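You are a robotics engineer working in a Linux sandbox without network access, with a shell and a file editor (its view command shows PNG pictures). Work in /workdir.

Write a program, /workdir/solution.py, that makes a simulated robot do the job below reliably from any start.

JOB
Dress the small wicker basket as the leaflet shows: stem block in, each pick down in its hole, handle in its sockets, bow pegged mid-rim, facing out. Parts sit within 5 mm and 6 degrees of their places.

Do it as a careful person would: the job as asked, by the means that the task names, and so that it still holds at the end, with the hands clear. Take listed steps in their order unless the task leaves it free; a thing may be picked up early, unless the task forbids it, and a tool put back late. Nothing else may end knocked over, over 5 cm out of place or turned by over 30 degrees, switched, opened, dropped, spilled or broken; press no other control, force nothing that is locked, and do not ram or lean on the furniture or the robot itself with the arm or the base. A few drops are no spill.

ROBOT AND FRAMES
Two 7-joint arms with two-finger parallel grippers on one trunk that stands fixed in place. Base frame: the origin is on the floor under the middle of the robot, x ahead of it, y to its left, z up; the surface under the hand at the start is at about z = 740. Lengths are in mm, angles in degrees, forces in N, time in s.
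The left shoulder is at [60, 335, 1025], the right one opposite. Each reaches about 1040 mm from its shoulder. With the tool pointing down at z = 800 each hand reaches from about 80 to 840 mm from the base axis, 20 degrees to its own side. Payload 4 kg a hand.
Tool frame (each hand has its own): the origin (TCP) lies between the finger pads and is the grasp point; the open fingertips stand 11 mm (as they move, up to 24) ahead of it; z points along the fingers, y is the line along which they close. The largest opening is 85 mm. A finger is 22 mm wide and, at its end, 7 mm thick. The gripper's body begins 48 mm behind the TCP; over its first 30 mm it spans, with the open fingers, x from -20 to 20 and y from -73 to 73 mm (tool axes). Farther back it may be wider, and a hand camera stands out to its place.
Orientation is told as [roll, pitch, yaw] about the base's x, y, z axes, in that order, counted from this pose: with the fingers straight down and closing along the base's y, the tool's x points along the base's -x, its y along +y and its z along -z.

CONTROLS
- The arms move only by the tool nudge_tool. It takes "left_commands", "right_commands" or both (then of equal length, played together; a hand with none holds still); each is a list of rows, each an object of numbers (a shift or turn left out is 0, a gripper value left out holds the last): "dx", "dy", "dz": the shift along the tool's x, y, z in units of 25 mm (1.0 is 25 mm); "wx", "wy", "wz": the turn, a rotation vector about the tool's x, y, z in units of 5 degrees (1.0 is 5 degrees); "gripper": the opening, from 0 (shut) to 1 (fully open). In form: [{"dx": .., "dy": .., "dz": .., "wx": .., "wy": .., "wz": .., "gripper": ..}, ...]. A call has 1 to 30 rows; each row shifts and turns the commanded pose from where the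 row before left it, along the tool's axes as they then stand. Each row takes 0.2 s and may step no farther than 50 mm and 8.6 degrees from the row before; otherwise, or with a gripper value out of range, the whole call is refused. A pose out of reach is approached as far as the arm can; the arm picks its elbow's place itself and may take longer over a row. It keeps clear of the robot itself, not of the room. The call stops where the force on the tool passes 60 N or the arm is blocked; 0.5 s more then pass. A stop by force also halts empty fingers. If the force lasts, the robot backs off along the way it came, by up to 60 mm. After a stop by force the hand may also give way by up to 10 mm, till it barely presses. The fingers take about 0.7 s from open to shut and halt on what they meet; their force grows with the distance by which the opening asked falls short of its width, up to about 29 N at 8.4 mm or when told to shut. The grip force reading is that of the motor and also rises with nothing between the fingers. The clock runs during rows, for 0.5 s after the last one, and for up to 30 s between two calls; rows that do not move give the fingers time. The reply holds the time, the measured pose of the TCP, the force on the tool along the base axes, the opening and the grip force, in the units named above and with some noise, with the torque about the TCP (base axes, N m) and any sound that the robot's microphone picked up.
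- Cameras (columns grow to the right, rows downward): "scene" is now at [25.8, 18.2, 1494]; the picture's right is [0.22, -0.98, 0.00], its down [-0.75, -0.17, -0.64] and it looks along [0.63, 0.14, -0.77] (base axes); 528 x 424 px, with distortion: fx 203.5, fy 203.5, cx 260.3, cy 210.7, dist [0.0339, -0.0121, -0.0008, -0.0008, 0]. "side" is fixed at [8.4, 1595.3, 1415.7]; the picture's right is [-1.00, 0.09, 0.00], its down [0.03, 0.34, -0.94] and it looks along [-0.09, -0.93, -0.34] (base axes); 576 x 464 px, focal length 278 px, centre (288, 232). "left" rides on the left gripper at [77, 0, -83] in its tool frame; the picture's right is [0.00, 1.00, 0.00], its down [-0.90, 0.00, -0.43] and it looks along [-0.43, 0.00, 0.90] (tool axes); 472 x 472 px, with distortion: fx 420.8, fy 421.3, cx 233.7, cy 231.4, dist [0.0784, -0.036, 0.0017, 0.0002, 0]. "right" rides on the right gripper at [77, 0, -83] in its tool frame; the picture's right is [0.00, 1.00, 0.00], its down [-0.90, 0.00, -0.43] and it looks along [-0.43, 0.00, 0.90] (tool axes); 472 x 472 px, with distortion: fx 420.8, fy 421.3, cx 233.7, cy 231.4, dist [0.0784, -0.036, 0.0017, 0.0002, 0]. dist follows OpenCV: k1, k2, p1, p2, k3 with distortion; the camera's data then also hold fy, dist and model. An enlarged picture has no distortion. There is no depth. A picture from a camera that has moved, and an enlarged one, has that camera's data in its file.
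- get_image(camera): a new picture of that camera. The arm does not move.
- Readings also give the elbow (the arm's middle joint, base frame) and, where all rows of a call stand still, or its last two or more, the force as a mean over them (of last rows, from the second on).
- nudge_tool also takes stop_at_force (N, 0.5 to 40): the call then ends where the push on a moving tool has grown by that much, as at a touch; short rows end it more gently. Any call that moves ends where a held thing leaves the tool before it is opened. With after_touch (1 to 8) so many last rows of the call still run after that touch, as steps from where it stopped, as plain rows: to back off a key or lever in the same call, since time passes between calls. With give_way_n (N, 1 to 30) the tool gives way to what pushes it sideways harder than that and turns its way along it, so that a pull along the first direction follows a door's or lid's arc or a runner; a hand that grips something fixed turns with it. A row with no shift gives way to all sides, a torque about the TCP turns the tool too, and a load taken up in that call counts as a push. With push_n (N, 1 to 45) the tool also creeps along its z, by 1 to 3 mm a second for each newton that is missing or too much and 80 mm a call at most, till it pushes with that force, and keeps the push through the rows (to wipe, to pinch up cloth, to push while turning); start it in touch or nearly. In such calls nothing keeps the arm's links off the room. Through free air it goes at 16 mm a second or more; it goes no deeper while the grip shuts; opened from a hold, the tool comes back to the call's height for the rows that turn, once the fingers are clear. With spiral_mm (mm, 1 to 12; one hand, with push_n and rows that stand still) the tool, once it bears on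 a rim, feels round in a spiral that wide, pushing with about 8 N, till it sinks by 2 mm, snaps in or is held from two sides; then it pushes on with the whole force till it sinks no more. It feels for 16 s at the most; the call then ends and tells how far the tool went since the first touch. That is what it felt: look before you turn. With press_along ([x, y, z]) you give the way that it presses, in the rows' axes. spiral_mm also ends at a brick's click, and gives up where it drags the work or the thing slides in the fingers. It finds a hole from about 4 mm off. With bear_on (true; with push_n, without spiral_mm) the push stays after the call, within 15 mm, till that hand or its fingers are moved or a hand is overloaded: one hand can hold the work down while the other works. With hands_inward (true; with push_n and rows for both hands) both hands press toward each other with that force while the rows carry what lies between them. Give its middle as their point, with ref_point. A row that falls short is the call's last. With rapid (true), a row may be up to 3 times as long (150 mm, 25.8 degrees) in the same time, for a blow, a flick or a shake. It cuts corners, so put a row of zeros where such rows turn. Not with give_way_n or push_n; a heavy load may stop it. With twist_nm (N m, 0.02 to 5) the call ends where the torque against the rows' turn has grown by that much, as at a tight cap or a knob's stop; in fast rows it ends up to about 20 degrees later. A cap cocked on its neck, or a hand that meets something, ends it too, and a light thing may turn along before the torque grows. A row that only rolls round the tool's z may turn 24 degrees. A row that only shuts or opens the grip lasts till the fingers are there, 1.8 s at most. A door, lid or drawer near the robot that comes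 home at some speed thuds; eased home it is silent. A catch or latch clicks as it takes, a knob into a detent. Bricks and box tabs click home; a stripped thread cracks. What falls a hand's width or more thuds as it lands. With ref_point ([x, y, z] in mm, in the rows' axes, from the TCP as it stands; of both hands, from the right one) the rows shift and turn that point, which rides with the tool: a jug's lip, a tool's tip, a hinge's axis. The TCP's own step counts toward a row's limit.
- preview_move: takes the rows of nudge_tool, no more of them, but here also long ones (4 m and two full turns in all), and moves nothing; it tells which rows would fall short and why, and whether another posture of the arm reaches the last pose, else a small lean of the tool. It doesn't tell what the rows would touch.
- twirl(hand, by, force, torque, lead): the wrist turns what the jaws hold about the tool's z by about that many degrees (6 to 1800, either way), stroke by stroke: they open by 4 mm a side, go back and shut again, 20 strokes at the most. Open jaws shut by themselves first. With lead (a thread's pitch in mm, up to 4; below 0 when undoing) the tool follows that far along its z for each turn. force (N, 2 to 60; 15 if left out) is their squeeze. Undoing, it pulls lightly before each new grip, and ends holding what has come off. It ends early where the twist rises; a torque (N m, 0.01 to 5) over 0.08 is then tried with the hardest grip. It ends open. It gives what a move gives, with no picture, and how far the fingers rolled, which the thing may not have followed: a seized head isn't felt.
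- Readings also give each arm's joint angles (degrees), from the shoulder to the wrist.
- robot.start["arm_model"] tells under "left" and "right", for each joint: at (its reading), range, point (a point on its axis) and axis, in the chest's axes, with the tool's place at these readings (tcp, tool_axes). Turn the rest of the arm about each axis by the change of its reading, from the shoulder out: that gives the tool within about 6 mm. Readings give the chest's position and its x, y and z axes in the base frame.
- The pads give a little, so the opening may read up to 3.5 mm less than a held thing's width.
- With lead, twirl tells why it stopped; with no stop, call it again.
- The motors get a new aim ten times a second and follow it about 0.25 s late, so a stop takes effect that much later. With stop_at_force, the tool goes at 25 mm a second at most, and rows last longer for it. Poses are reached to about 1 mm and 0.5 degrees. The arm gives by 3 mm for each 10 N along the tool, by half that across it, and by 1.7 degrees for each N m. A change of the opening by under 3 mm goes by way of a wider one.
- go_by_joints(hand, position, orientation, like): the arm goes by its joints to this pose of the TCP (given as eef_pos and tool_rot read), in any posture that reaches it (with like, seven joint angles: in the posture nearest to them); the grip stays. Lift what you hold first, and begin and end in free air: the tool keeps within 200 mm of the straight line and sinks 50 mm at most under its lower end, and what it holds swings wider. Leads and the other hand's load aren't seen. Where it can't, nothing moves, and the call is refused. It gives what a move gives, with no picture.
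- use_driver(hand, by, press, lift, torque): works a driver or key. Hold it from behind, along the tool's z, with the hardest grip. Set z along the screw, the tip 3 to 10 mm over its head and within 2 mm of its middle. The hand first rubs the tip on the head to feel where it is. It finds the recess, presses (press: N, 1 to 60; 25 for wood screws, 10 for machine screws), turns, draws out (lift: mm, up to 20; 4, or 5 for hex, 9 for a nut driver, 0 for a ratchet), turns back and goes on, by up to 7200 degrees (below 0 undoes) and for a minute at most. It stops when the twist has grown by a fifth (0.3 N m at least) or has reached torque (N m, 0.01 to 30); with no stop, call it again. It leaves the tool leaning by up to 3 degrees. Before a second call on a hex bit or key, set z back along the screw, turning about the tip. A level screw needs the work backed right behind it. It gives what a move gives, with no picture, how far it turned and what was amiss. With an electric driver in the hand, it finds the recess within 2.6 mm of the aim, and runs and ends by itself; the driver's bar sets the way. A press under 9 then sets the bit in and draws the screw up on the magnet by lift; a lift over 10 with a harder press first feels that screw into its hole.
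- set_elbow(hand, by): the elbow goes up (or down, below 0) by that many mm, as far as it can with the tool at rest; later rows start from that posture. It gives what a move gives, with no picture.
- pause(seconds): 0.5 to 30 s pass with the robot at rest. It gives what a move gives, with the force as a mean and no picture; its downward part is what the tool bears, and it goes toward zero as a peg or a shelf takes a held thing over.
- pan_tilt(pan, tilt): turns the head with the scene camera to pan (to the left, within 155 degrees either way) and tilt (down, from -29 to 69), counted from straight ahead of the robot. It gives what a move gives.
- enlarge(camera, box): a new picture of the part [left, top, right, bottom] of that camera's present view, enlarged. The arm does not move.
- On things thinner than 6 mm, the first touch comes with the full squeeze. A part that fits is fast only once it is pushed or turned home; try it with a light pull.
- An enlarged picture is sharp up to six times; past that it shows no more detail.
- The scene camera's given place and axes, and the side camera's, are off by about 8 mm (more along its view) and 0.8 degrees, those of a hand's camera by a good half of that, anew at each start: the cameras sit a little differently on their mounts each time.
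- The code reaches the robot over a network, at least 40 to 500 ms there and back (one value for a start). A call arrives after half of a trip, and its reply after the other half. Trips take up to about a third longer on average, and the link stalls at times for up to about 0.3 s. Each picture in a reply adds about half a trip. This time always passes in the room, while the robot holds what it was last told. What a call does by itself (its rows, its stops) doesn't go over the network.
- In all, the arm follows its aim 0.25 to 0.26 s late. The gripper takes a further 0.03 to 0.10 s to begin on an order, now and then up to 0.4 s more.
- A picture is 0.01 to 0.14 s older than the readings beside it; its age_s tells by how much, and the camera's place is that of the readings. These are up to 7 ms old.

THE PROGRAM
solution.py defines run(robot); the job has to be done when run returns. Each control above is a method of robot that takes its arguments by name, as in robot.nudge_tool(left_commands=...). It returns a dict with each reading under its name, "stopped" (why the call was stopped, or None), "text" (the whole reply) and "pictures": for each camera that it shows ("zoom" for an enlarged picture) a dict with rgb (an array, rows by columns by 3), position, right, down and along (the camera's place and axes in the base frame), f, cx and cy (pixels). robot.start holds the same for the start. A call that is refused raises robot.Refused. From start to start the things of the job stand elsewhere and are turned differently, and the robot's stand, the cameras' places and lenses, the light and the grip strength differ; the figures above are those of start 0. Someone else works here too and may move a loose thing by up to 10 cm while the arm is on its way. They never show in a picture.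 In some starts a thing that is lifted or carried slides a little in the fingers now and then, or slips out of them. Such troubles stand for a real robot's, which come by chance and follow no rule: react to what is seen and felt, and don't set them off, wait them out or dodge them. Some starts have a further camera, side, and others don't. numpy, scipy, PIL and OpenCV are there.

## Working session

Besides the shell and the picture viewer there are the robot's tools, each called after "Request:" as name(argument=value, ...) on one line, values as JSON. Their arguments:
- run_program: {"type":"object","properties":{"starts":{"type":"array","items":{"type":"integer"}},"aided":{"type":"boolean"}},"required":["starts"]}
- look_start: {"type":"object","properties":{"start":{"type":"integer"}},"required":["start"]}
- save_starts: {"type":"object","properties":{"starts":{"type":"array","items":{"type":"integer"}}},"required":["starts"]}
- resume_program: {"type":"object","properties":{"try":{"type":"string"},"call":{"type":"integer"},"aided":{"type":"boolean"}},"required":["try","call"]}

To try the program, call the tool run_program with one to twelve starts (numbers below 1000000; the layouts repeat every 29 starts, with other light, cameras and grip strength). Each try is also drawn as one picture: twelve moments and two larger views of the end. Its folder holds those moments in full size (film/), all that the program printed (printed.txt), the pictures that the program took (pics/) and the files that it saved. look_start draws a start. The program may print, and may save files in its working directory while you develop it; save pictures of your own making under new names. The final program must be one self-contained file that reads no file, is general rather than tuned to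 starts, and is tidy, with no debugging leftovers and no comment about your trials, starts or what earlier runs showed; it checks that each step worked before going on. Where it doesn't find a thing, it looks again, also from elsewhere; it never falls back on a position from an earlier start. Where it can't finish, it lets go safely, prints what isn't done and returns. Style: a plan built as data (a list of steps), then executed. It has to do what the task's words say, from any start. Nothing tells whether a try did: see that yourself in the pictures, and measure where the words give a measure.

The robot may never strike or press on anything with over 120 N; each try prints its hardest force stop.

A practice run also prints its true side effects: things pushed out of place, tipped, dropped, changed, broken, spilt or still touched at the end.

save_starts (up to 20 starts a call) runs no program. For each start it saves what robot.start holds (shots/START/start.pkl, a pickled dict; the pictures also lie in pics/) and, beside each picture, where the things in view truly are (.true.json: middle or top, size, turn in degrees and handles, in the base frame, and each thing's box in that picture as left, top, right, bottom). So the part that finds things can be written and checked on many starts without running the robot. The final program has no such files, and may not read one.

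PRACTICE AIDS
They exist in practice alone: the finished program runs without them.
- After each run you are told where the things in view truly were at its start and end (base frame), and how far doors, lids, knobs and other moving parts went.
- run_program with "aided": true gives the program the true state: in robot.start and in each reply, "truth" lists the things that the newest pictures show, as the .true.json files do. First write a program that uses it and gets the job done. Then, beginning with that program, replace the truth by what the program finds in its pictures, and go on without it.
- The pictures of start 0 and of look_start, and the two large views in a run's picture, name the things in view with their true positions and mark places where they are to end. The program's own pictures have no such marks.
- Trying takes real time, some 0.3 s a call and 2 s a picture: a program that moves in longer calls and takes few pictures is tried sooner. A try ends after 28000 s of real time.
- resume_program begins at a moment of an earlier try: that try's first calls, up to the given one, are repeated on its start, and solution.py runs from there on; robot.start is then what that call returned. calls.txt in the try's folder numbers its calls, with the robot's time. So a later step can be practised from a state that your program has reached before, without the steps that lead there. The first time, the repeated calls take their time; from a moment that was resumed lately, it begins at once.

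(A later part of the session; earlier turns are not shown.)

```bash
cd /workdir; sed -n 1,380p src/f_job.py
```

```text
# ---------------------------------------------------------------- moving about and looking

class Room:
    """The robot and the things that it knows of."""

    def __init__(self, robot):
        self.rig = Rig(robot)
        self.arms = self.rig.arms
        self.things = []

    def add(self, kind, pose, support=None):
        self.things.append(Thing(kind, pose, pose, support))
        return self.things[-1]

    def relocate(self, thing, pose):
        """Notes a thing's new pose; what stands in it goes along."""
        change = pose @ inverse(thing.pose)
        thing.pose = pose
        for other in self.things:
            if other.support is thing:
                self.relocate(other, change @ other.pose)

    def standing_things(self, *ignored):
        ignored += tuple(arm.held for arm in self.arms)
        return [thing for thing in self.things if not thing.lost and thing not in ignored]

    def obstacles(self, *ignored):
        return np.vstack([np.zeros((0, 4))] + [thing.balls() for thing in self.standing_things(*ignored)])

    def on_table(self, points):
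        """Whether points lie over the stretch of table that the racks mark out."""
        corners = np.vstack([placed(thing.pose, OUTLINES["rack"][0]) for thing in self.things
                             if thing.kind == "rack"])[:, :2]
        return np.all((points[..., :2] > corners.min(0) - 12) & (points[..., :2] < corners.max(0) + 12))

    def nearest_arm(self, point):
        return min(self.arms, key=lambda arm: norm(arm.shoulder - point))

    def go(self, arm, pose):
        """Moves a hand along a free way or, failing that, high over everything by its joints."""
        path, step = None, 30 if arm.held else 45
        if not arm.twisted:
            with suppress(OutOfReach):
                path = route(arm, pose, self.obstacles())
        if path is None:
            note("by joints", arm.name, arm.read("joint angles"))
            with suppress(OutOfReach):
                arm.move(*route(arm, aloft(arm, arm.aim), self.obstacles()), step=step)
            if gap_at(arm, arm.aim, self.obstacles()) < 15:
                raise OutOfReach(f"the {arm.name} hand has no room to turn")
            arm.joints_to(aloft(arm, pose), EASY_POSTURE)
            path = route(arm, pose, self.obstacles())
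        arm.move(*path, step=step)

    def park(self, arm):
        if norm(arm.aim[:3, 3] - arm.rest[:3, 3]) > 20 or arm.twisted:
            self.go(arm, arm.rest)
            arm.lift_elbow()

    def park_both(self):
        for arm in self.arms:
            self.park(arm)

    def travel(self, arm, pose):
        for other in self.arms:
            if other is not arm:
                self.park(other)
        self.go(arm, pose)

    def approach(self, arm, pose):
        self.travel(arm, pose)
        arm.settle(pose, tolerance=2.5)

    def look(self, arm, point, distance, toward, lean=(0, 0, 0)):
        self.travel(arm, plan_look(arm, point, distance, toward, lean, self.obstacles()))
        if arm.held is None:
            arm.lift_elbow()
            if arm.opening < FULL_OPENING:
                arm.grip(FULL_OPENING)
        return arm.view()

    def look_round(self, point, distance):
        """Views of a point from as many sides as can be reached."""
        arm, views = self.nearest_arm(point), []
        for lean in ((0, 0, 0), (26, 0, 0), (0, 22, 0), (-26, 0, 0), (0, -26, 0)):
            with suppress(OutOfReach):
                views.append(self.look(arm, point, distance, heading(point - arm.shoulder) / 2, lean))
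        return views

    def get_ready(self):
        for arm in self.arms:
            arm.move(shifted(arm.aim, UP * max(0, arm.rest[2, 3] - 20 - arm.aim[2, 3])))
        for arm in self.arms:
            arm.joints_to(arm.rest, EASY_POSTURE)


# ---------------------------------------------------------------- finding the things

# The swing and tilt of the hand, the camera's distance, and the place looked at beside the block's middle.
CALIBRATION_VIEWS = [(0, 25, 330, 0, 0), (-55, 25, 330, 50, 30), (55, 25, 330, -40, -30),
                     (25, 48, 340, 0, 0), (-25, 5, 340, 0, 0), (0, 25, 440, 70, -50)]
LOOK_DISTANCES = {"rack": 420, "holder": 450, "stand": 370, "basket": 340}
SEARCH_PLACES = [np.array([x, y, TABLE + 40]) for x, ys in ((470, (-300, -20, 260, 520)), (680, (420, 130, -160)))
                 for y in ys]


class Finder(Room):
    def __init__(self, robot):
        super().__init__(robot)
        self.block = self.basket = self.handle = self.bow = None
        self.survey = []

    def take_survey(self):
        """Pictures of the whole work area from the head."""
        self.park_both()
        (near, far), (right, left) = WORK_AREA
        edges = np.linspace(right, left, 4)
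        self.survey = [self.rig.scene_view([(near, y, TABLE) for y in sides]
                                           + [(far, y, TABLE + 110) for y in sides]).picture
                       for sides in zip(edges, edges[1:])]

    def rough_poses(self, kind, *ignored):
        """Places where a thing may be: by the head's pictures, by new ones, and by the hands' cameras."""
        taken = [thing.pose[:3, 3] for thing in self.standing_things(*ignored) if thing.kind in MARKS]
        for fresh in (False, True) if self.survey else (True,):
            if fresh:
                self.take_survey()
            views = [View(picture, self.arms[0].scene_mount) for picture in self.survey]
            yield from candidates(views, kind, 2, taken=taken)
        for place in SEARCH_PLACES:
            with suppress(Trouble):
                views.append(self.look(self.nearest_arm(place), place, 540, 0))
        yield from candidates(views[len(self.survey):], kind, 4, taken=taken)

    def search_block(self):
        """Finds the block anywhere on the table; gives the arm that saw it and its pose."""
        self.survey = []
        for rough in self.rough_poses("block", self.block):
            arm = self.nearest_arm(rough[:3, 3])
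            with suppress(Trouble):
                view = self.look(arm, placed(rough, UP * BLOCK[2]), 360, yaw_of(rough))
                pose, count = fit_block(rough, block_holes(view, rough, 50, 8), 6)
                if count >= 8:
                    return arm, pose
        raise Trouble("the stem block is not to be seen")

    def calibrate(self):
        """Finds the block and learns on its holes how the cameras really sit."""
        first, pose = self.search_block()
        for arm in sorted(self.arms, key=lambda arm: arm is not first):
            pose = self.calibrate_arm(arm, pose)
        self.block = self.add("block", standing(*pose[:2, 3], TABLE, yaw_of(pose)))

    def calibrate_arm(self, arm, block):
        def sighting(view):
            holes = block_holes(view, block, 30, 3)
            if fit_block(block, holes, 7)[1] < max(5, len(holes)):
                return []
            return [(view.picture, list(holes), view.project(list(holes.values())))]

        sightings = []
        top = placed(block, UP * BLOCK[2])
        facing = heading(top - arm.shoulder) / 2
        for swing, tilt, distance, x, y in CALIBRATION_VIEWS:
            poses = [viewing(top + [x, y, 0], distance,
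                             leaning(facing + swing * share - arm.side * turn, tilt + lean))
                     for lean in (0, 10, -10) for share, turn in ((1, 0), (1, 20), (0.5, 20), (0, 30))]
            poses = [shifted(pose, UP * max(0, TABLE + 255 - pose[2, 3])) for pose in poses]
            for pose in [pose for pose in poses if arm.reach(pose) > 10][:3]:
                with suppress(Trouble):
                    self.travel(arm, pose)
                    sightings += sighting(arm.view())
                    break
        if len(sightings) < 4:
            raise Trouble("too few views of the block's holes")
        mount, block, scatter = fit_mount(block, sightings, np.array([5, 5, 5, .5, .5, .5, 50, 50, 3, 10]))
        note("calibrated", arm.name, len(sightings), mount, block[:3, 3], yaw_of(block), scatter)
        if scatter > 0.6:
            raise Trouble("the views of the block do not agree")
        arm.mount = mount
        self.park(arm)
        sightings = sighting(self.rig.scene_view(placed(block, rectangle(BLOCK, 25)[0])))
        if not sightings:
            raise Trouble("the head camera does not show the block's holes")
        arm.scene_mount = fit_mount(block, sightings, np.array([8, 8, 14, .8, .8, .8] + [0.01] * 4))[0]
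        return block

    def outline_pose(self, arm, kind, rough, point=None):
        """Looks down on a thing's rough place and fits its outline: the pose and the view, or None."""
        outline = OUTLINES[kind]
        for slant in (0, 15):
            point = placed(rough, UP * outline[0][0, 2]) if point is None or slant else point
            view = self.look(arm, point, LOOK_DISTANCES[kind], wrap(yaw_of(rough), 180), (0, -slant, 0))
            pose, share = fit_outline(view, rough, outline)
            note(kind, pose[:3, 3], yaw_of(pose), share)
            if share > 0.42 and norm(pose[:2, 3] - rough[:2, 3]) < 15:
                return pose, view
            rough = candidates([view], kind, 1, [(middle - 130, middle + 130) for middle in rough[:2, 3]])[0]
        return None

    def search(self, kind, *ignored):
        """Finds a thing anywhere on the table by its outline; gives its pose and a view of it."""
        for rough in self.rough_poses(kind, *ignored):
            with suppress(Trouble):
                found = self.outline_pose(self.nearest_arm(rough[:3, 3]), kind, rough)
                if found and all(norm(thing.pose[:2, 3] - found[0][:2, 3]) > 55
                                 for thing in self.standing_things(*ignored) if thing.kind == kind):
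                    return found
        raise Trouble(f"the {kind} is not to be seen")

    def find_rack(self):
        pose, view = self.search("rack")
        feet = [pose @ pose_of(foot) for foot in RACK_FEET]
        shares = np.array([list(head_shares(view, foot).values()) for foot in feet])
        note("heads", [list(LENGTHS)[i][:3] for i in shares.argmax(1)], shares.max(1))
        if shares.max(1).min() < 0.6:
            views = [view] + self.look_round(placed(pose, UP * 100), 360)
            shares = np.mean([[list(head_shares(view, foot).values()) for foot in feet] for view in views], 0)
        if np.sum(shares.max(1) > 0.4) < 4:
            raise Trouble("the rack's picks are not to be seen")
        rack = self.add("rack", pose)
        for foot, share in zip(feet, shares):
            if share.max() > 0.3:
                self.add(list(LENGTHS)[share.argmax()], foot, rack)

    def find_handle(self):
        holder = self.add("holder", self.search("holder")[0])
        self.handle = self.add("handle", holder.pose @ HANDLE_IN_HOLDER, holder)

    def find_bow(self):
        stand = self.add("stand", self.search("stand")[0])
        self.bow = self.add("bow", stand.pose @ BOW_ON_STAND, stand)

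    def find_basket(self):
        self.basket = self.add("basket", self.search("basket")[0])

    def locate_basket(self, arm, point=None):
        """Notes where the basket, and all that is in it, stands now; gives a view of it."""
        found = self.outline_pose(arm, "basket", self.basket.pose, point)
        if not found and arm.held is None:
            self.survey = []
            found = self.outline_pose(arm, "basket", self.search("basket", self.basket, self.block)[0])
        if not found:
            raise Trouble("the basket is not to be seen")
        self.relocate(self.basket, found[0])
        return found[1]

    def locate_block(self, arm):
        """Notes where the block lies now, on the table or in the basket."""
        block, seat = self.block, self.basket.pose @ BLOCK_SEAT
        for _ in range(3):
            last = standing(*block.pose[:2, 3], TABLE, yaw_of(block.pose))
            view = self.look(arm, placed(last, UP * BLOCK[2]), 380, yaw_of(last))
            options = [(last, 12, 4, None), (last, 115, 36, None)]
            if norm(last[:2, 3] - seat[:2, 3]) < 60:
                options.insert(0, (seat, 25, 8, self.basket))
            fits = [(*fit_block(rough, block_holes(view, rough, reach, swing), 2), support)
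                    for rough, reach, swing, support in options]
            pose, count, support = max(fits, key=lambda fit: fit[1] + 1.5 * (fit[2] is not None))
            note("block", pose[:3, 3], yaw_of(pose), [fit[1] for fit in fits])
            if count < 6:
                break
            block.pose = pose
            if count > 10 or support and count > 8:
                block.support, block.lost = support, False
                return
        block.lost = True
        block.pose = self.search_block()[1]
        raise Trouble("the stem block was not where it had been")

    def locate_hole(self, arm, number):
        """Shifts the block's noted pose so that this hole is where the hand's camera sees it."""
        block = self.block
        view = self.locate_basket(arm, placed(block.pose, BLOCK_HOLES[number] * [1, 0.7, 1]))
        holes = block_holes(view, block.pose, 5, 0, [index for index in range(12) if index not in self.planted])
        shifts = {index: hole - placed(block.pose, BLOCK_HOLES[index]) for index, hole in holes.items()}
        note("hole", number, len(holes), shifts.get(number))
        if number in shifts or len(shifts) > 1:
            self.relocate(block, shifted(block.pose, shifts.get(number, np.median(list(shifts.values()), 0))))

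    def sights(self, thing, point, distance):
        return [Sight(view, thing.kind, self.standing_things(thing)) for view in self.look_round(point, distance)]

    def find_fallen(self, thing, *places):
        """Looks for a lost thing: round where it was last, then all over the table.

        It may stand in one of the places, each a base and a seat on it, or still where it was at first.
        """
        if thing.kind not in LENGTHS:
            raise Trouble(f"the {thing.kind} is not to be seen")
        middle = SHAPES[thing.kind][:, :3].mean(0)
        last = at_height(placed(thing.pose, middle), TABLE + 50)
        self.locate_basket(self.nearest_arm(last))
        places = [(thing.home, None)] + [(base.pose @ seat, base) for base, seat in places]
        for point in [last] + sorted(SEARCH_PLACES, key=lambda place: norm(place - last))[:5]:
            sights = self.sights(thing, point, 470)
            found = [place for place in places if is_at(sights, thing.kind, place[0])]
            if not found:
                score, pose = find_pick(sights, thing.kind, point, self.obstacles(thing))
                note("likeness", score)
                if score > 0.35:
                    point = placed(pose, middle)
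                    sights += self.sights(thing, point, 340)
                    score, pose = find_pick(sights, thing.kind, point, self.obstacles(thing))
                    note("found", thing.kind, score, pose is not None and (placed(pose, middle), tilt_of(pose)))
                    found = [place for place in places if is_at(sights, thing.kind, place[0])]
                    found += [(pose, None)] * int(score > 0.42)
            if found:
                thing.pose, thing.support, thing.lost = *found[0], False
                return
        raise Trouble(f"the {thing.kind} is not to be seen")


# ---------------------------------------------------------------- handling

# What goes into holes: the rods' tips, their radius, the length that shows, and the holes' depth.
RODS = {"handle": (np.array([(HANDLE_SPAN, 0, 0), (-HANDLE_SPAN, 0, 0)]), 4.5, 26, SOCKET_DEPTH),
        **dict.fromkeys(LENGTHS, (np.zeros((1, 3)), STEM / 2, 75, HOLE_DEPTH))}
HOVER = 112


class Hands(Finder):
    def __init__(self, robot):
        super().__init__(robot)
        self.move = None
        self.backdrop = None

    def holding(self):
        return self.move is not None and self.move.arm.held is not None

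    def take(self, move):
        arm, thing, pinch = move.arm, move.thing, move.pinch
        tool = thing.pose @ pinch.tool
        over = shifted(tool, move.ways[0] * 60)
        note("take", thing.kind, arm.name, "az", heading(pinch.tool[:3, 1]) + 90, "tilt", 180 - tilt_of(pinch.tool),
             "at", pinch.point[2], "drop", move.drop, "base", move.base and move.base.kind)
        arm.grip(pinch.width + pinch.room)
        self.approach(arm, over)
        if thing is self.block and fit_block(thing.pose, block_holes(arm.view(), thing.pose, 2.5, 1))[1] < 4:
            raise Trouble("the stem block has been moved")
        tare = 0 if thing.at_home else arm.load()
        stopped = arm.feel(tool, 5) and norm(arm.pose[:3, 3] - tool[:3, 3]) > 5
        if not stopped:
            arm.settle(tool, tolerance=1.0)
            arm.grip(0)
        note("gripped", stopped, arm.width, arm.read("wrist_force"))
        got = not stopped and max(1.5, 0.3 * pinch.width) < arm.width < pinch.width + 7
        lifted = shifted(tool, way_out(thing, self.obstacles(thing)) * 36)
        hold = inverse(arm.pose) @ thing.pose
        if got and not thing.at_home and thing is not self.block:
            got = not arm.feel(lifted, 4) and arm.load() - tare < 1.6
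            note("load", arm.load() - tare)
            if not got:
                arm.feel(tool, 6)
        if not got:
            thing.lost = True
            arm.grip(pinch.width + pinch.room)
            arm.move(over, step=15)
            raise Trouble(f"the fingers did not get the {thing.kind}")
        arm.held, arm.hold, arm.held_width = thing, hold, arm.width
        self.move, thing.support = move, None
        arm.move(*poses_along([arm.aim, lifted], 10), shifted(lifted, UP * 34), step=18)

    def release(self, move):
        arm = move.arm
        move.thing.pose, move.thing.support, arm.held = move.goal, move.base, None
        arm.grip(move.pinch.width + 6)
        arm.wait(2)
        arm.move(shifted(arm.aim, move.ways[1] * 60), step=15)

    def lay_down(self, move):
        tool = move.goal @ inverse(move.arm.hold)
        self.travel(move.arm, shifted(tool, UP * 50))
        move.arm.feel(shifted(tool, UP * move.drop), 3)
        move.thing.lost = True
        self.release(move)

    def table_places(self, thing, turns):
```

```bash
cd /workdir; sed -n 381,730p src/f_job.py; cat src/g_plan.py
```

```text
        """Free poses for a thing on the table before the basket, the roomiest first."""
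        obstacles, options = self.obstacles(thing), []
        for turn, ahead, aside in itertools.product(turns, range(100, 241, 20), range(-90, 91, 30)):
            shape = thing.balls(pose_of(np.zeros(3), turn))
            place = placed(self.basket.pose, [-ahead, aside, 0]) - shape[:, :3].mean(0)
            pose = pose_of(at_height(place, TABLE + 1 - (shape[:, 2] - shape[:, 3]).min()), turn)
            shape = thing.balls(pose)
            if self.on_table(shape):
                gaps = cdist(shape[:, :2], obstacles[:, :2]) - shape[:, 3:] - obstacles[:, 3]
                options.append((min(gaps.min(), 60) - 0.05 * ahead - 0.02 * abs(aside), pose))
        return [pose for _, pose in sorted(options, key=lambda option: -option[0])]

    def choose_move(self, thing, base, seats):
        """A move to one of the seats or, for a fallen pick, to a place from which there is one."""
        obstacles = self.obstacles(thing)
        rolls = [standing(0, 0, 0, yaw) for yaw in range(0, 360, 15)]

        def fallen_move(pick):
            if pick.kind == "star" and tilt_of(pick.pose) < 80:
                return None
            turns = rolls[::12] if pick.kind == "star" else rolls
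            return plan_move(self.arms, pick, fallen_pinches(pick.kind), base,
                             [seats[0] @ turn for turn in turns], obstacles)

        if thing.at_home or thing.kind not in LENGTHS:
            move = plan_move(self.arms, thing, upright_pinches(thing.kind), base, seats, obstacles)
        else:
            move = fallen_move(thing)
            for toward in (-45, 45, -70, 70, -20, 20, -90, 90) if move is None else ():
                for place in self.table_places(thing, [lying(thing.kind, toward)])[:1]:
                    if fallen_move(Thing(thing.kind, place, thing.home)):
                        move = plan_move(self.arms, thing, fallen_pinches(thing.kind), None,
                                         [place @ roll for roll in rolls], obstacles)
                if move:
                    break
        if move is None:
            thing.lost = not thing.at_home
            raise Trouble(f"no way to take the {thing.kind} and set it down")
        return move

    def get(self, thing, base, seats, aim):
        """Gets a thing into a hand so that it can go to one of its seats; `aim` looks at its place."""
        for _ in range(4):
            if not self.holding():
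                if thing.lost:
                    self.find_fallen(thing)
                move = self.choose_move(thing, base, seats)
                if move.base:
                    aim(move.arm)
                self.take(move)
            if self.move.base:
                return self.move
            self.lay_down(self.move)
        raise Trouble(f"the {thing.kind} does not come to lie so that it can be set in")

    def measure_hold(self, move):
        """Shows a held thing's rods to the head camera and corrects its pose in the hand.

        Gives how far the tips were from where they had been thought to be.
        """
        arm, (tips, radius, length, _) = move.arm, RODS[move.thing.kind]
        spots = [placed(self.basket.pose, [-ahead, aside * arm.side, 30])
                 for aside in (40, 90, 0, -50) for ahead in (135, 160, 200)]
        backdrop = View(self.backdrop, arm.scene_mount)
        before = placed(arm.hold, tips)
        for reach in (26, 45, 26):
            sightings = []
            for tip in tips:
                for pose in plan_showing(arm, tip, length, spots, backdrop, self.obstacles()):
                    self.travel(arm, pose)
                    arm.lift_elbow()
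                    arm.wait()
                    thing = arm.pose @ arm.hold
                    view = self.rig.scene_view(placed(thing, [tip - UP * 50, tip + UP * (length + 30)]),
                                               arm.scene_mount)
                    view.cast = backdrop.cast
                    seen = find_rod(view, placed(thing, tip), thing[:3, 2], radius, length, reach)
                    if seen:
                        sightings.append((arm.pose, view.place, tip, seen))
            note("sightings", len(sightings))
            if len(sightings) >= 2 * len(tips):
                hold, misfit = fit_hold(arm.hold, move.pinch.point, sightings)
                note("hold", placed(inverse(arm.hold) @ hold, tips) - tips, misfit)
                arm.hold = hold
                if misfit < 0.7:
                    break
        else:
            raise Trouble(f"the held {move.thing.kind} cannot be measured")
        return norm(placed(arm.hold, tips) - before).max()

    def insert(self, move, aim):
        """Lowers the held thing's rods into their holes, feels that they are in, and lets go.

        Gives the height over its seat at which it was let go.
        """
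        arm, (tips, _, _, depth) = move.arm, RODS[move.thing.kind]
        offsets = [np.zeros(3)]
        if move.misses or not move.thing.at_home:
            if self.measure_hold(move) < 3 and move.misses:
                aim(arm)
                offsets += list(ring(3, range(0, 360, 60)))
        tool, points = move.goal @ inverse(arm.hold), placed(arm.hold, tips)
        self.travel(arm, shifted(tool, UP * HOVER))
        move.misses += 1
        inside = max(depth + 8, TABLE + RIM_TOP - 7 - move.goal[2, 3])
        for offset in offsets if not arm.feel(shifted(tool, UP * inside), 4) else ():
            arm.settle(shifted(tool, offset + UP * (depth + 5)), points)
            arm.feel(shifted(tool, offset + UP * (move.drop or -6)), 4, step=3)
            height = (placed(arm.pose, points) - placed(tool, points))[:, 2].mean()
            note("in", (placed(arm.pose, points) - placed(tool, points)).mean(0))
            if height < depth - 7:
                across, along = self.basket.pose[:3, :2].T
                if arm.probe(3.5 * (across if abs(across @ unit(at_height(tool[:3, 1], 0))) > 0.9 else along)) < 0.08:
                    break
                self.release(move)
                return height
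        arm.move(shifted(arm.aim, UP * (tool[2, 3] + HOVER - arm.aim[2, 3])), step=15)
        raise Trouble(f"the {move.thing.kind} missed its hole")

    def touch(self, arm, thing, top, force):
        """Presses on a thing's top with the shut fingers; gives how far over the point `top` it was met."""
        pose = plan_touch(arm, top, self.obstacles(thing))
        arm.grip(0)
        self.approach(arm, shifted(pose, UP * 32))
        met = arm.feel(shifted(pose, UP * -12), force, step=4)
        height = arm.pose[2, 3] - pose[2, 3] if met else -np.inf
        note("touch", height)
        arm.move(shifted(arm.aim, UP * 70), step=20)
        return height

    def press_home(self, arm, thing, height):
        """Feels that a thing that has been let go stands at its full depth, or else sees it."""
        top = placed(thing.pose, UP * height)
        above = self.touch(arm, thing, top, 5)
        if above > 3.5:
            above = self.touch(arm, thing, top, 12)
        if above > 3.5 or above < -10 and (thing.kind == 'bow' or not is_at(self.sights(thing, top, 360), thing.kind, thing.pose)):
            thing.lost, thing.support = True, None
            raise Trouble(f"the {thing.kind} does not stand at its depth")

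    def back_off(self):
        """After a trouble, raises each hand that is near to something."""
        for arm in self.arms:
            arm.aim = arm.pose
            poses = [shifted(arm.aim, UP * rise) for rise in range(0, 151, 15)]
            free = [pose for pose in poses if gap_at(arm, pose, self.obstacles()) > 12 and arm.reach(pose) > -10]
            if free and free[0] is not poses[0]:
                arm.move(free[0], step=15)

    def let_go(self):
        """Lays on the table what a hand still holds."""
        if self.holding():
            move = self.move
            self.back_off()
            turn = (move.arm.pose @ move.arm.hold)[:3, :3]
            places = [place for place in self.table_places(move.thing, [turn])
                      if move.arm.reach(place @ inverse(move.arm.hold)) > 0]
            if not places:
                raise Trouble(f"no room to lay the {move.thing.kind} down")
            move.base, move.seat, move.drop, move.ways = None, places[0], -8, (UP, UP)
            self.lay_down(move)


# ---------------------------------------------------------------- the steps

class Job(Hands):
    def __init__(self, robot):
        super().__init__(robot)
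        self.picks = {}
        self.planted = set()
        self.missing = []

    def free_block(self, arm):
        """Draws the block forward, so that the fingers have room behind it."""
        pull = self.block.pose[:3, 0] * -24
        if not self.on_table(self.block.pose[:3, 3] + pull):
            raise Trouble("the stem block cannot be drawn further forward")
        hook = plan_hook(arm, self.block, self.obstacles(self.block))
        arm.grip(0)
        self.approach(arm, shifted(hook, UP * 45))
        arm.feel(hook, 6)
        note("hook", arm.pose[:3, 3] - hook[:3, 3])
        arm.feel(shifted(arm.aim, pull), 15)
        arm.move(shifted(arm.aim, -pull / 6), shifted(arm.aim, UP * 90), step=15)

    def fetch_block(self):
        """Takes the block, unless it lies in the basket."""
        block = self.block
        arm = self.nearest_arm(self.basket.pose[:3, 3])
        for _ in range(4):
            self.locate_basket(arm)
            self.locate_block(arm)
            if block.support:
                return
            move = plan_move(self.arms, block, upright_pinches("block"), self.basket, [BLOCK_SEAT],
                             self.obstacles(block))
            if move is None:
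                self.free_block(arm)
            elif move.arm is arm:
                return self.take(move)
            else:
                arm = move.arm
        raise Trouble("the fingers find no room beside the stem block")

    def lower_block(self, move):
        arm = move.arm
        self.travel(arm, shifted(move.goal @ inverse(arm.hold), UP * 120))
        view = arm.view()
        seen = fit_held_block(view, arm.pose @ arm.hold)
        note("held block", seen is not None and (inverse(arm.pose @ arm.hold) @ seen)[:3, 3],
             seen is not None and turn_between(arm.pose @ arm.hold, seen))
        if seen is not None:
            arm.hold = inverse(arm.pose) @ seen
        pose, share = fit_outline(view, self.basket.pose, OUTLINES["basket"])
        note("hover", share, pose[:3, 3] - self.basket.pose[:3, 3])
        if move.misses or share < 0.25 or norm(pose[:3, 3] - self.basket.pose[:3, 3]) > 8:
            self.locate_basket(arm)
        move.misses += 1
        tool = move.goal @ inverse(arm.hold)
        self.travel(arm, shifted(tool, UP * 116))
        arm.feel(shifted(tool, UP * move.drop), 5)
        if arm.pose[2, 3] - tool[2, 3] > move.drop + 10:
            raise Trouble("the stem block met the basket")
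        arm.settle(arm.aim)
        self.release(move)

    def seat_block(self):
        block = self.block
        if not self.holding():
            self.fetch_block()
        if self.holding():
            self.lower_block(self.move)
        arm = self.nearest_arm(self.basket.pose[:3, 3])
        self.locate_basket(arm)
        self.locate_block(arm)
        corners = OUTLINES["block"][0]
        off = norm(placed(self.basket.pose @ BLOCK_SEAT, corners) - placed(block.pose, corners)).max()
        note("seated", off)
        if off > 6:
            raise Trouble("the stem block does not lie on the basket's floor")
        self.park_both()
        strip = [(x, y, 0) for x in (-290, 0) for y in (-200, 200)]
        self.backdrop = self.rig.scene_view(placed(self.basket.pose, strip)).picture

    def plant(self, number):
        seat = pose_of(BLOCK_HOLES[number] - UP * HOLE_DEPTH)
        goal = self.block.pose @ seat
        if number not in self.picks:
            free = [thing for thing in self.things
                    if thing.kind == LEAFLET[number] and thing not in self.picks.values()]
            if not free:
                raise Trouble(f"no {LEAFLET[number]} pick is left")
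            self.picks[number] = min(free, key=lambda thing: norm(thing.pose[:3, 3] - goal[:3, 3]))
        pick = self.picks[number]
        if pick.lost:
            self.find_fallen(pick, (self.block, seat))
        if pick.support is self.block:
            self.press_home(self.nearest_arm(goal[:3, 3]), pick, LENGTHS[pick.kind])
        else:
            def aim(arm):
                self.locate_hole(arm, number)

            move = self.get(pick, self.block, [seat], aim)
            if self.insert(move, aim) > 3.5:
                self.press_home(move.arm, pick, LENGTHS[pick.kind])
        self.planted.add(number)

    def check_picks(self):
        """Sees that each pick stands in its hole, and sets in again those that do not."""
        if not self.missing:
            view = self.locate_basket(self.nearest_arm(self.basket.pose[:3, 3]))
            for number in sorted(self.planted):
                pick = self.picks[number]
                note(pick.kind, head_shares(view, pick.pose)[pick.kind])
                if head_shares(view, pick.pose)[pick.kind] < 0.25:
                    pick.lost, pick.support = True, None
                    self.missing.append(number)
        while self.missing:
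            self.plant(self.missing[0])
            self.missing.pop(0)

    def fit_handle(self):
        handle, arm = self.handle, self.nearest_arm(self.basket.pose[:3, 3])
        if handle.lost:
            self.find_fallen(handle, *[(self.basket, seat) for seat in HANDLE_SEATS])
        if handle.support is not self.basket:
            move = self.get(handle, self.basket, HANDLE_SEATS, self.locate_basket)
            self.insert(move, self.locate_basket)
            arm = move.arm
        self.press_home(arm, handle, HANDLE_TOP + 7)

    def lower_bow(self, move):
        """Feels for the rim with the peg's slot and lets go where it has gone down over it."""
        arm, lowest = move.arm, (38, None)
        if move.misses:
            self.locate_basket(arm)
        move.misses += 1

        def lower(across, twist):
            tool = move.goal @ standing(across, 0, 0, twist) @ inverse(arm.hold)
            arm.move(shifted(arm.aim, UP * max(0, tool[2, 3] + 58 - arm.aim[2, 3])), step=15)
            arm.settle(shifted(tool, UP * max(58, arm.aim[2, 3] - tool[2, 3] - 30)), tolerance=1.0)
            met = arm.feel(shifted(tool, UP * -7), 3, step=4)
            note("bow in", across, twist, met, arm.pose[:3, 3] - tool[:3, 3])
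            return arm.pose[2, 3] - tool[2, 3] if met else np.inf

        self.travel(arm, shifted(move.goal @ inverse(arm.hold), UP * HOVER))
        for offset in ((0, 0), (-5, 0), (5, 0), (0, 12), (0, -12), (-10, 0), (10, 0)):
            height = lower(*offset)
            if height < 15:
                return self.release(move)
            lowest = min(lowest, (height, offset), key=lambda option: option[0])
        if lowest[1] is None or lower(*lowest[1]) > 38:
            raise Trouble("the bow's peg missed the rim")
        self.release(move)

    def peg_bow(self):
        bow, arm = self.bow, self.nearest_arm(self.basket.pose[:3, 3])
        if bow.lost:
            self.find_fallen(bow, (self.basket, BOW_SEAT))
        if bow.support is not self.basket:
            move = self.get(bow, self.basket, [BOW_SEAT], self.locate_basket)
            self.lower_bow(move)
            arm = move.arm
        self.press_home(arm, bow, KNOB + 9)
        self.straighten_bow(arm)

    def straighten_bow(self, arm):
        """The peg's slot has play, in which the bow sags; this lays its outer leg flat to the basket."""
        obstacles = self.obstacles(self.bow)
        arm = max([arm, *self.arms], key=lambda arm: min(arm.reach(plan_poke(arm, self.bow.pose, obstacles)), 10))
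        self.locate_basket(arm)
        poke, inward = plan_poke(arm, self.bow.pose, obstacles), self.basket.pose[:3, 0]
        arm.grip(0)
        self.approach(arm, shifted(poke, UP * 30 - inward * 16))
        arm.settle(shifted(poke, inward * -9))
        met = arm.feel(shifted(poke, inward * 4), 6, step=0.8)
        short = (poke[:3, 3] - arm.pose[:3, 3]) @ inward
        note("poke", met, short, arm.read("wrist_force"))
        arm.move(shifted(arm.aim, inward * -5), step=1.5)
        arm.move(shifted(poke, UP * 50 - inward * 20), step=15)
        if short > 1.5:
            raise Trouble("the bow's peg does not lie flat to the basket")


# ---------------------------------------------------------------- the plan

ATTEMPTS = 7
TIME_LIMIT = 2200
PICK_ORDER = (2, 3, 1, 4, 0, 5, 7, 10, 6, 11, 9, 8)


@dataclass
class Step:
    """The steps after a `vital` one cannot be taken without it."""
    name: str
    action: callable
    arguments: tuple = ()
    vital: bool = True


PLAN = [
    Step("getting ready", Job.get_ready),
    Step("finding the stem block", Job.calibrate),
    Step("finding the first rack", Job.find_rack),
    Step("finding the second rack", Job.find_rack),
    Step("finding the handle", Job.find_handle),
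    Step("finding the bow", Job.find_bow),
    Step("finding the basket", Job.find_basket),
    Step("stem block in", Job.seat_block),
    *[Step(f"{LEAFLET[number]} pick in hole {number + 1}", Job.plant, (number,), vital=False)
      for number in PICK_ORDER],
    Step("all picks down in their holes", Job.check_picks, vital=False),
    Step("handle in its sockets", Job.fit_handle, vital=False),
    Step("bow pegged mid-rim", Job.peg_bow, vital=False),
]


def carry_out(job, name, action, arguments=(), attempts=ATTEMPTS):
    """Tries an action until it works, and tells whether it did."""
    for attempt in range(attempts):
        try:
            if attempt:
                with suppress(Trouble):
                    job.back_off()
            action(job, *arguments)
            return True
        except Trouble as trouble:
            print(f"{name}: {trouble}")
            note("TROUBLE", trouble)
            if job.rig.reading["time_s"] > TIME_LIMIT:
                break
    return False


def run(robot):
    job, undone = Job(robot), list(PLAN)
    for step in PLAN:
        if carry_out(job, step.name, step.action, step.arguments):
            undone.remove(step)
        elif not carry_out(job, "letting go", Job.let_go) or step.vital or job.rig.reading["time_s"] > TIME_LIMIT:
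            break
    carry_out(job, "clearing the hands", Job.park_both)
    print("Not done: " + "; ".join(step.name for step in undone) if undone else "The basket is dressed.")
```

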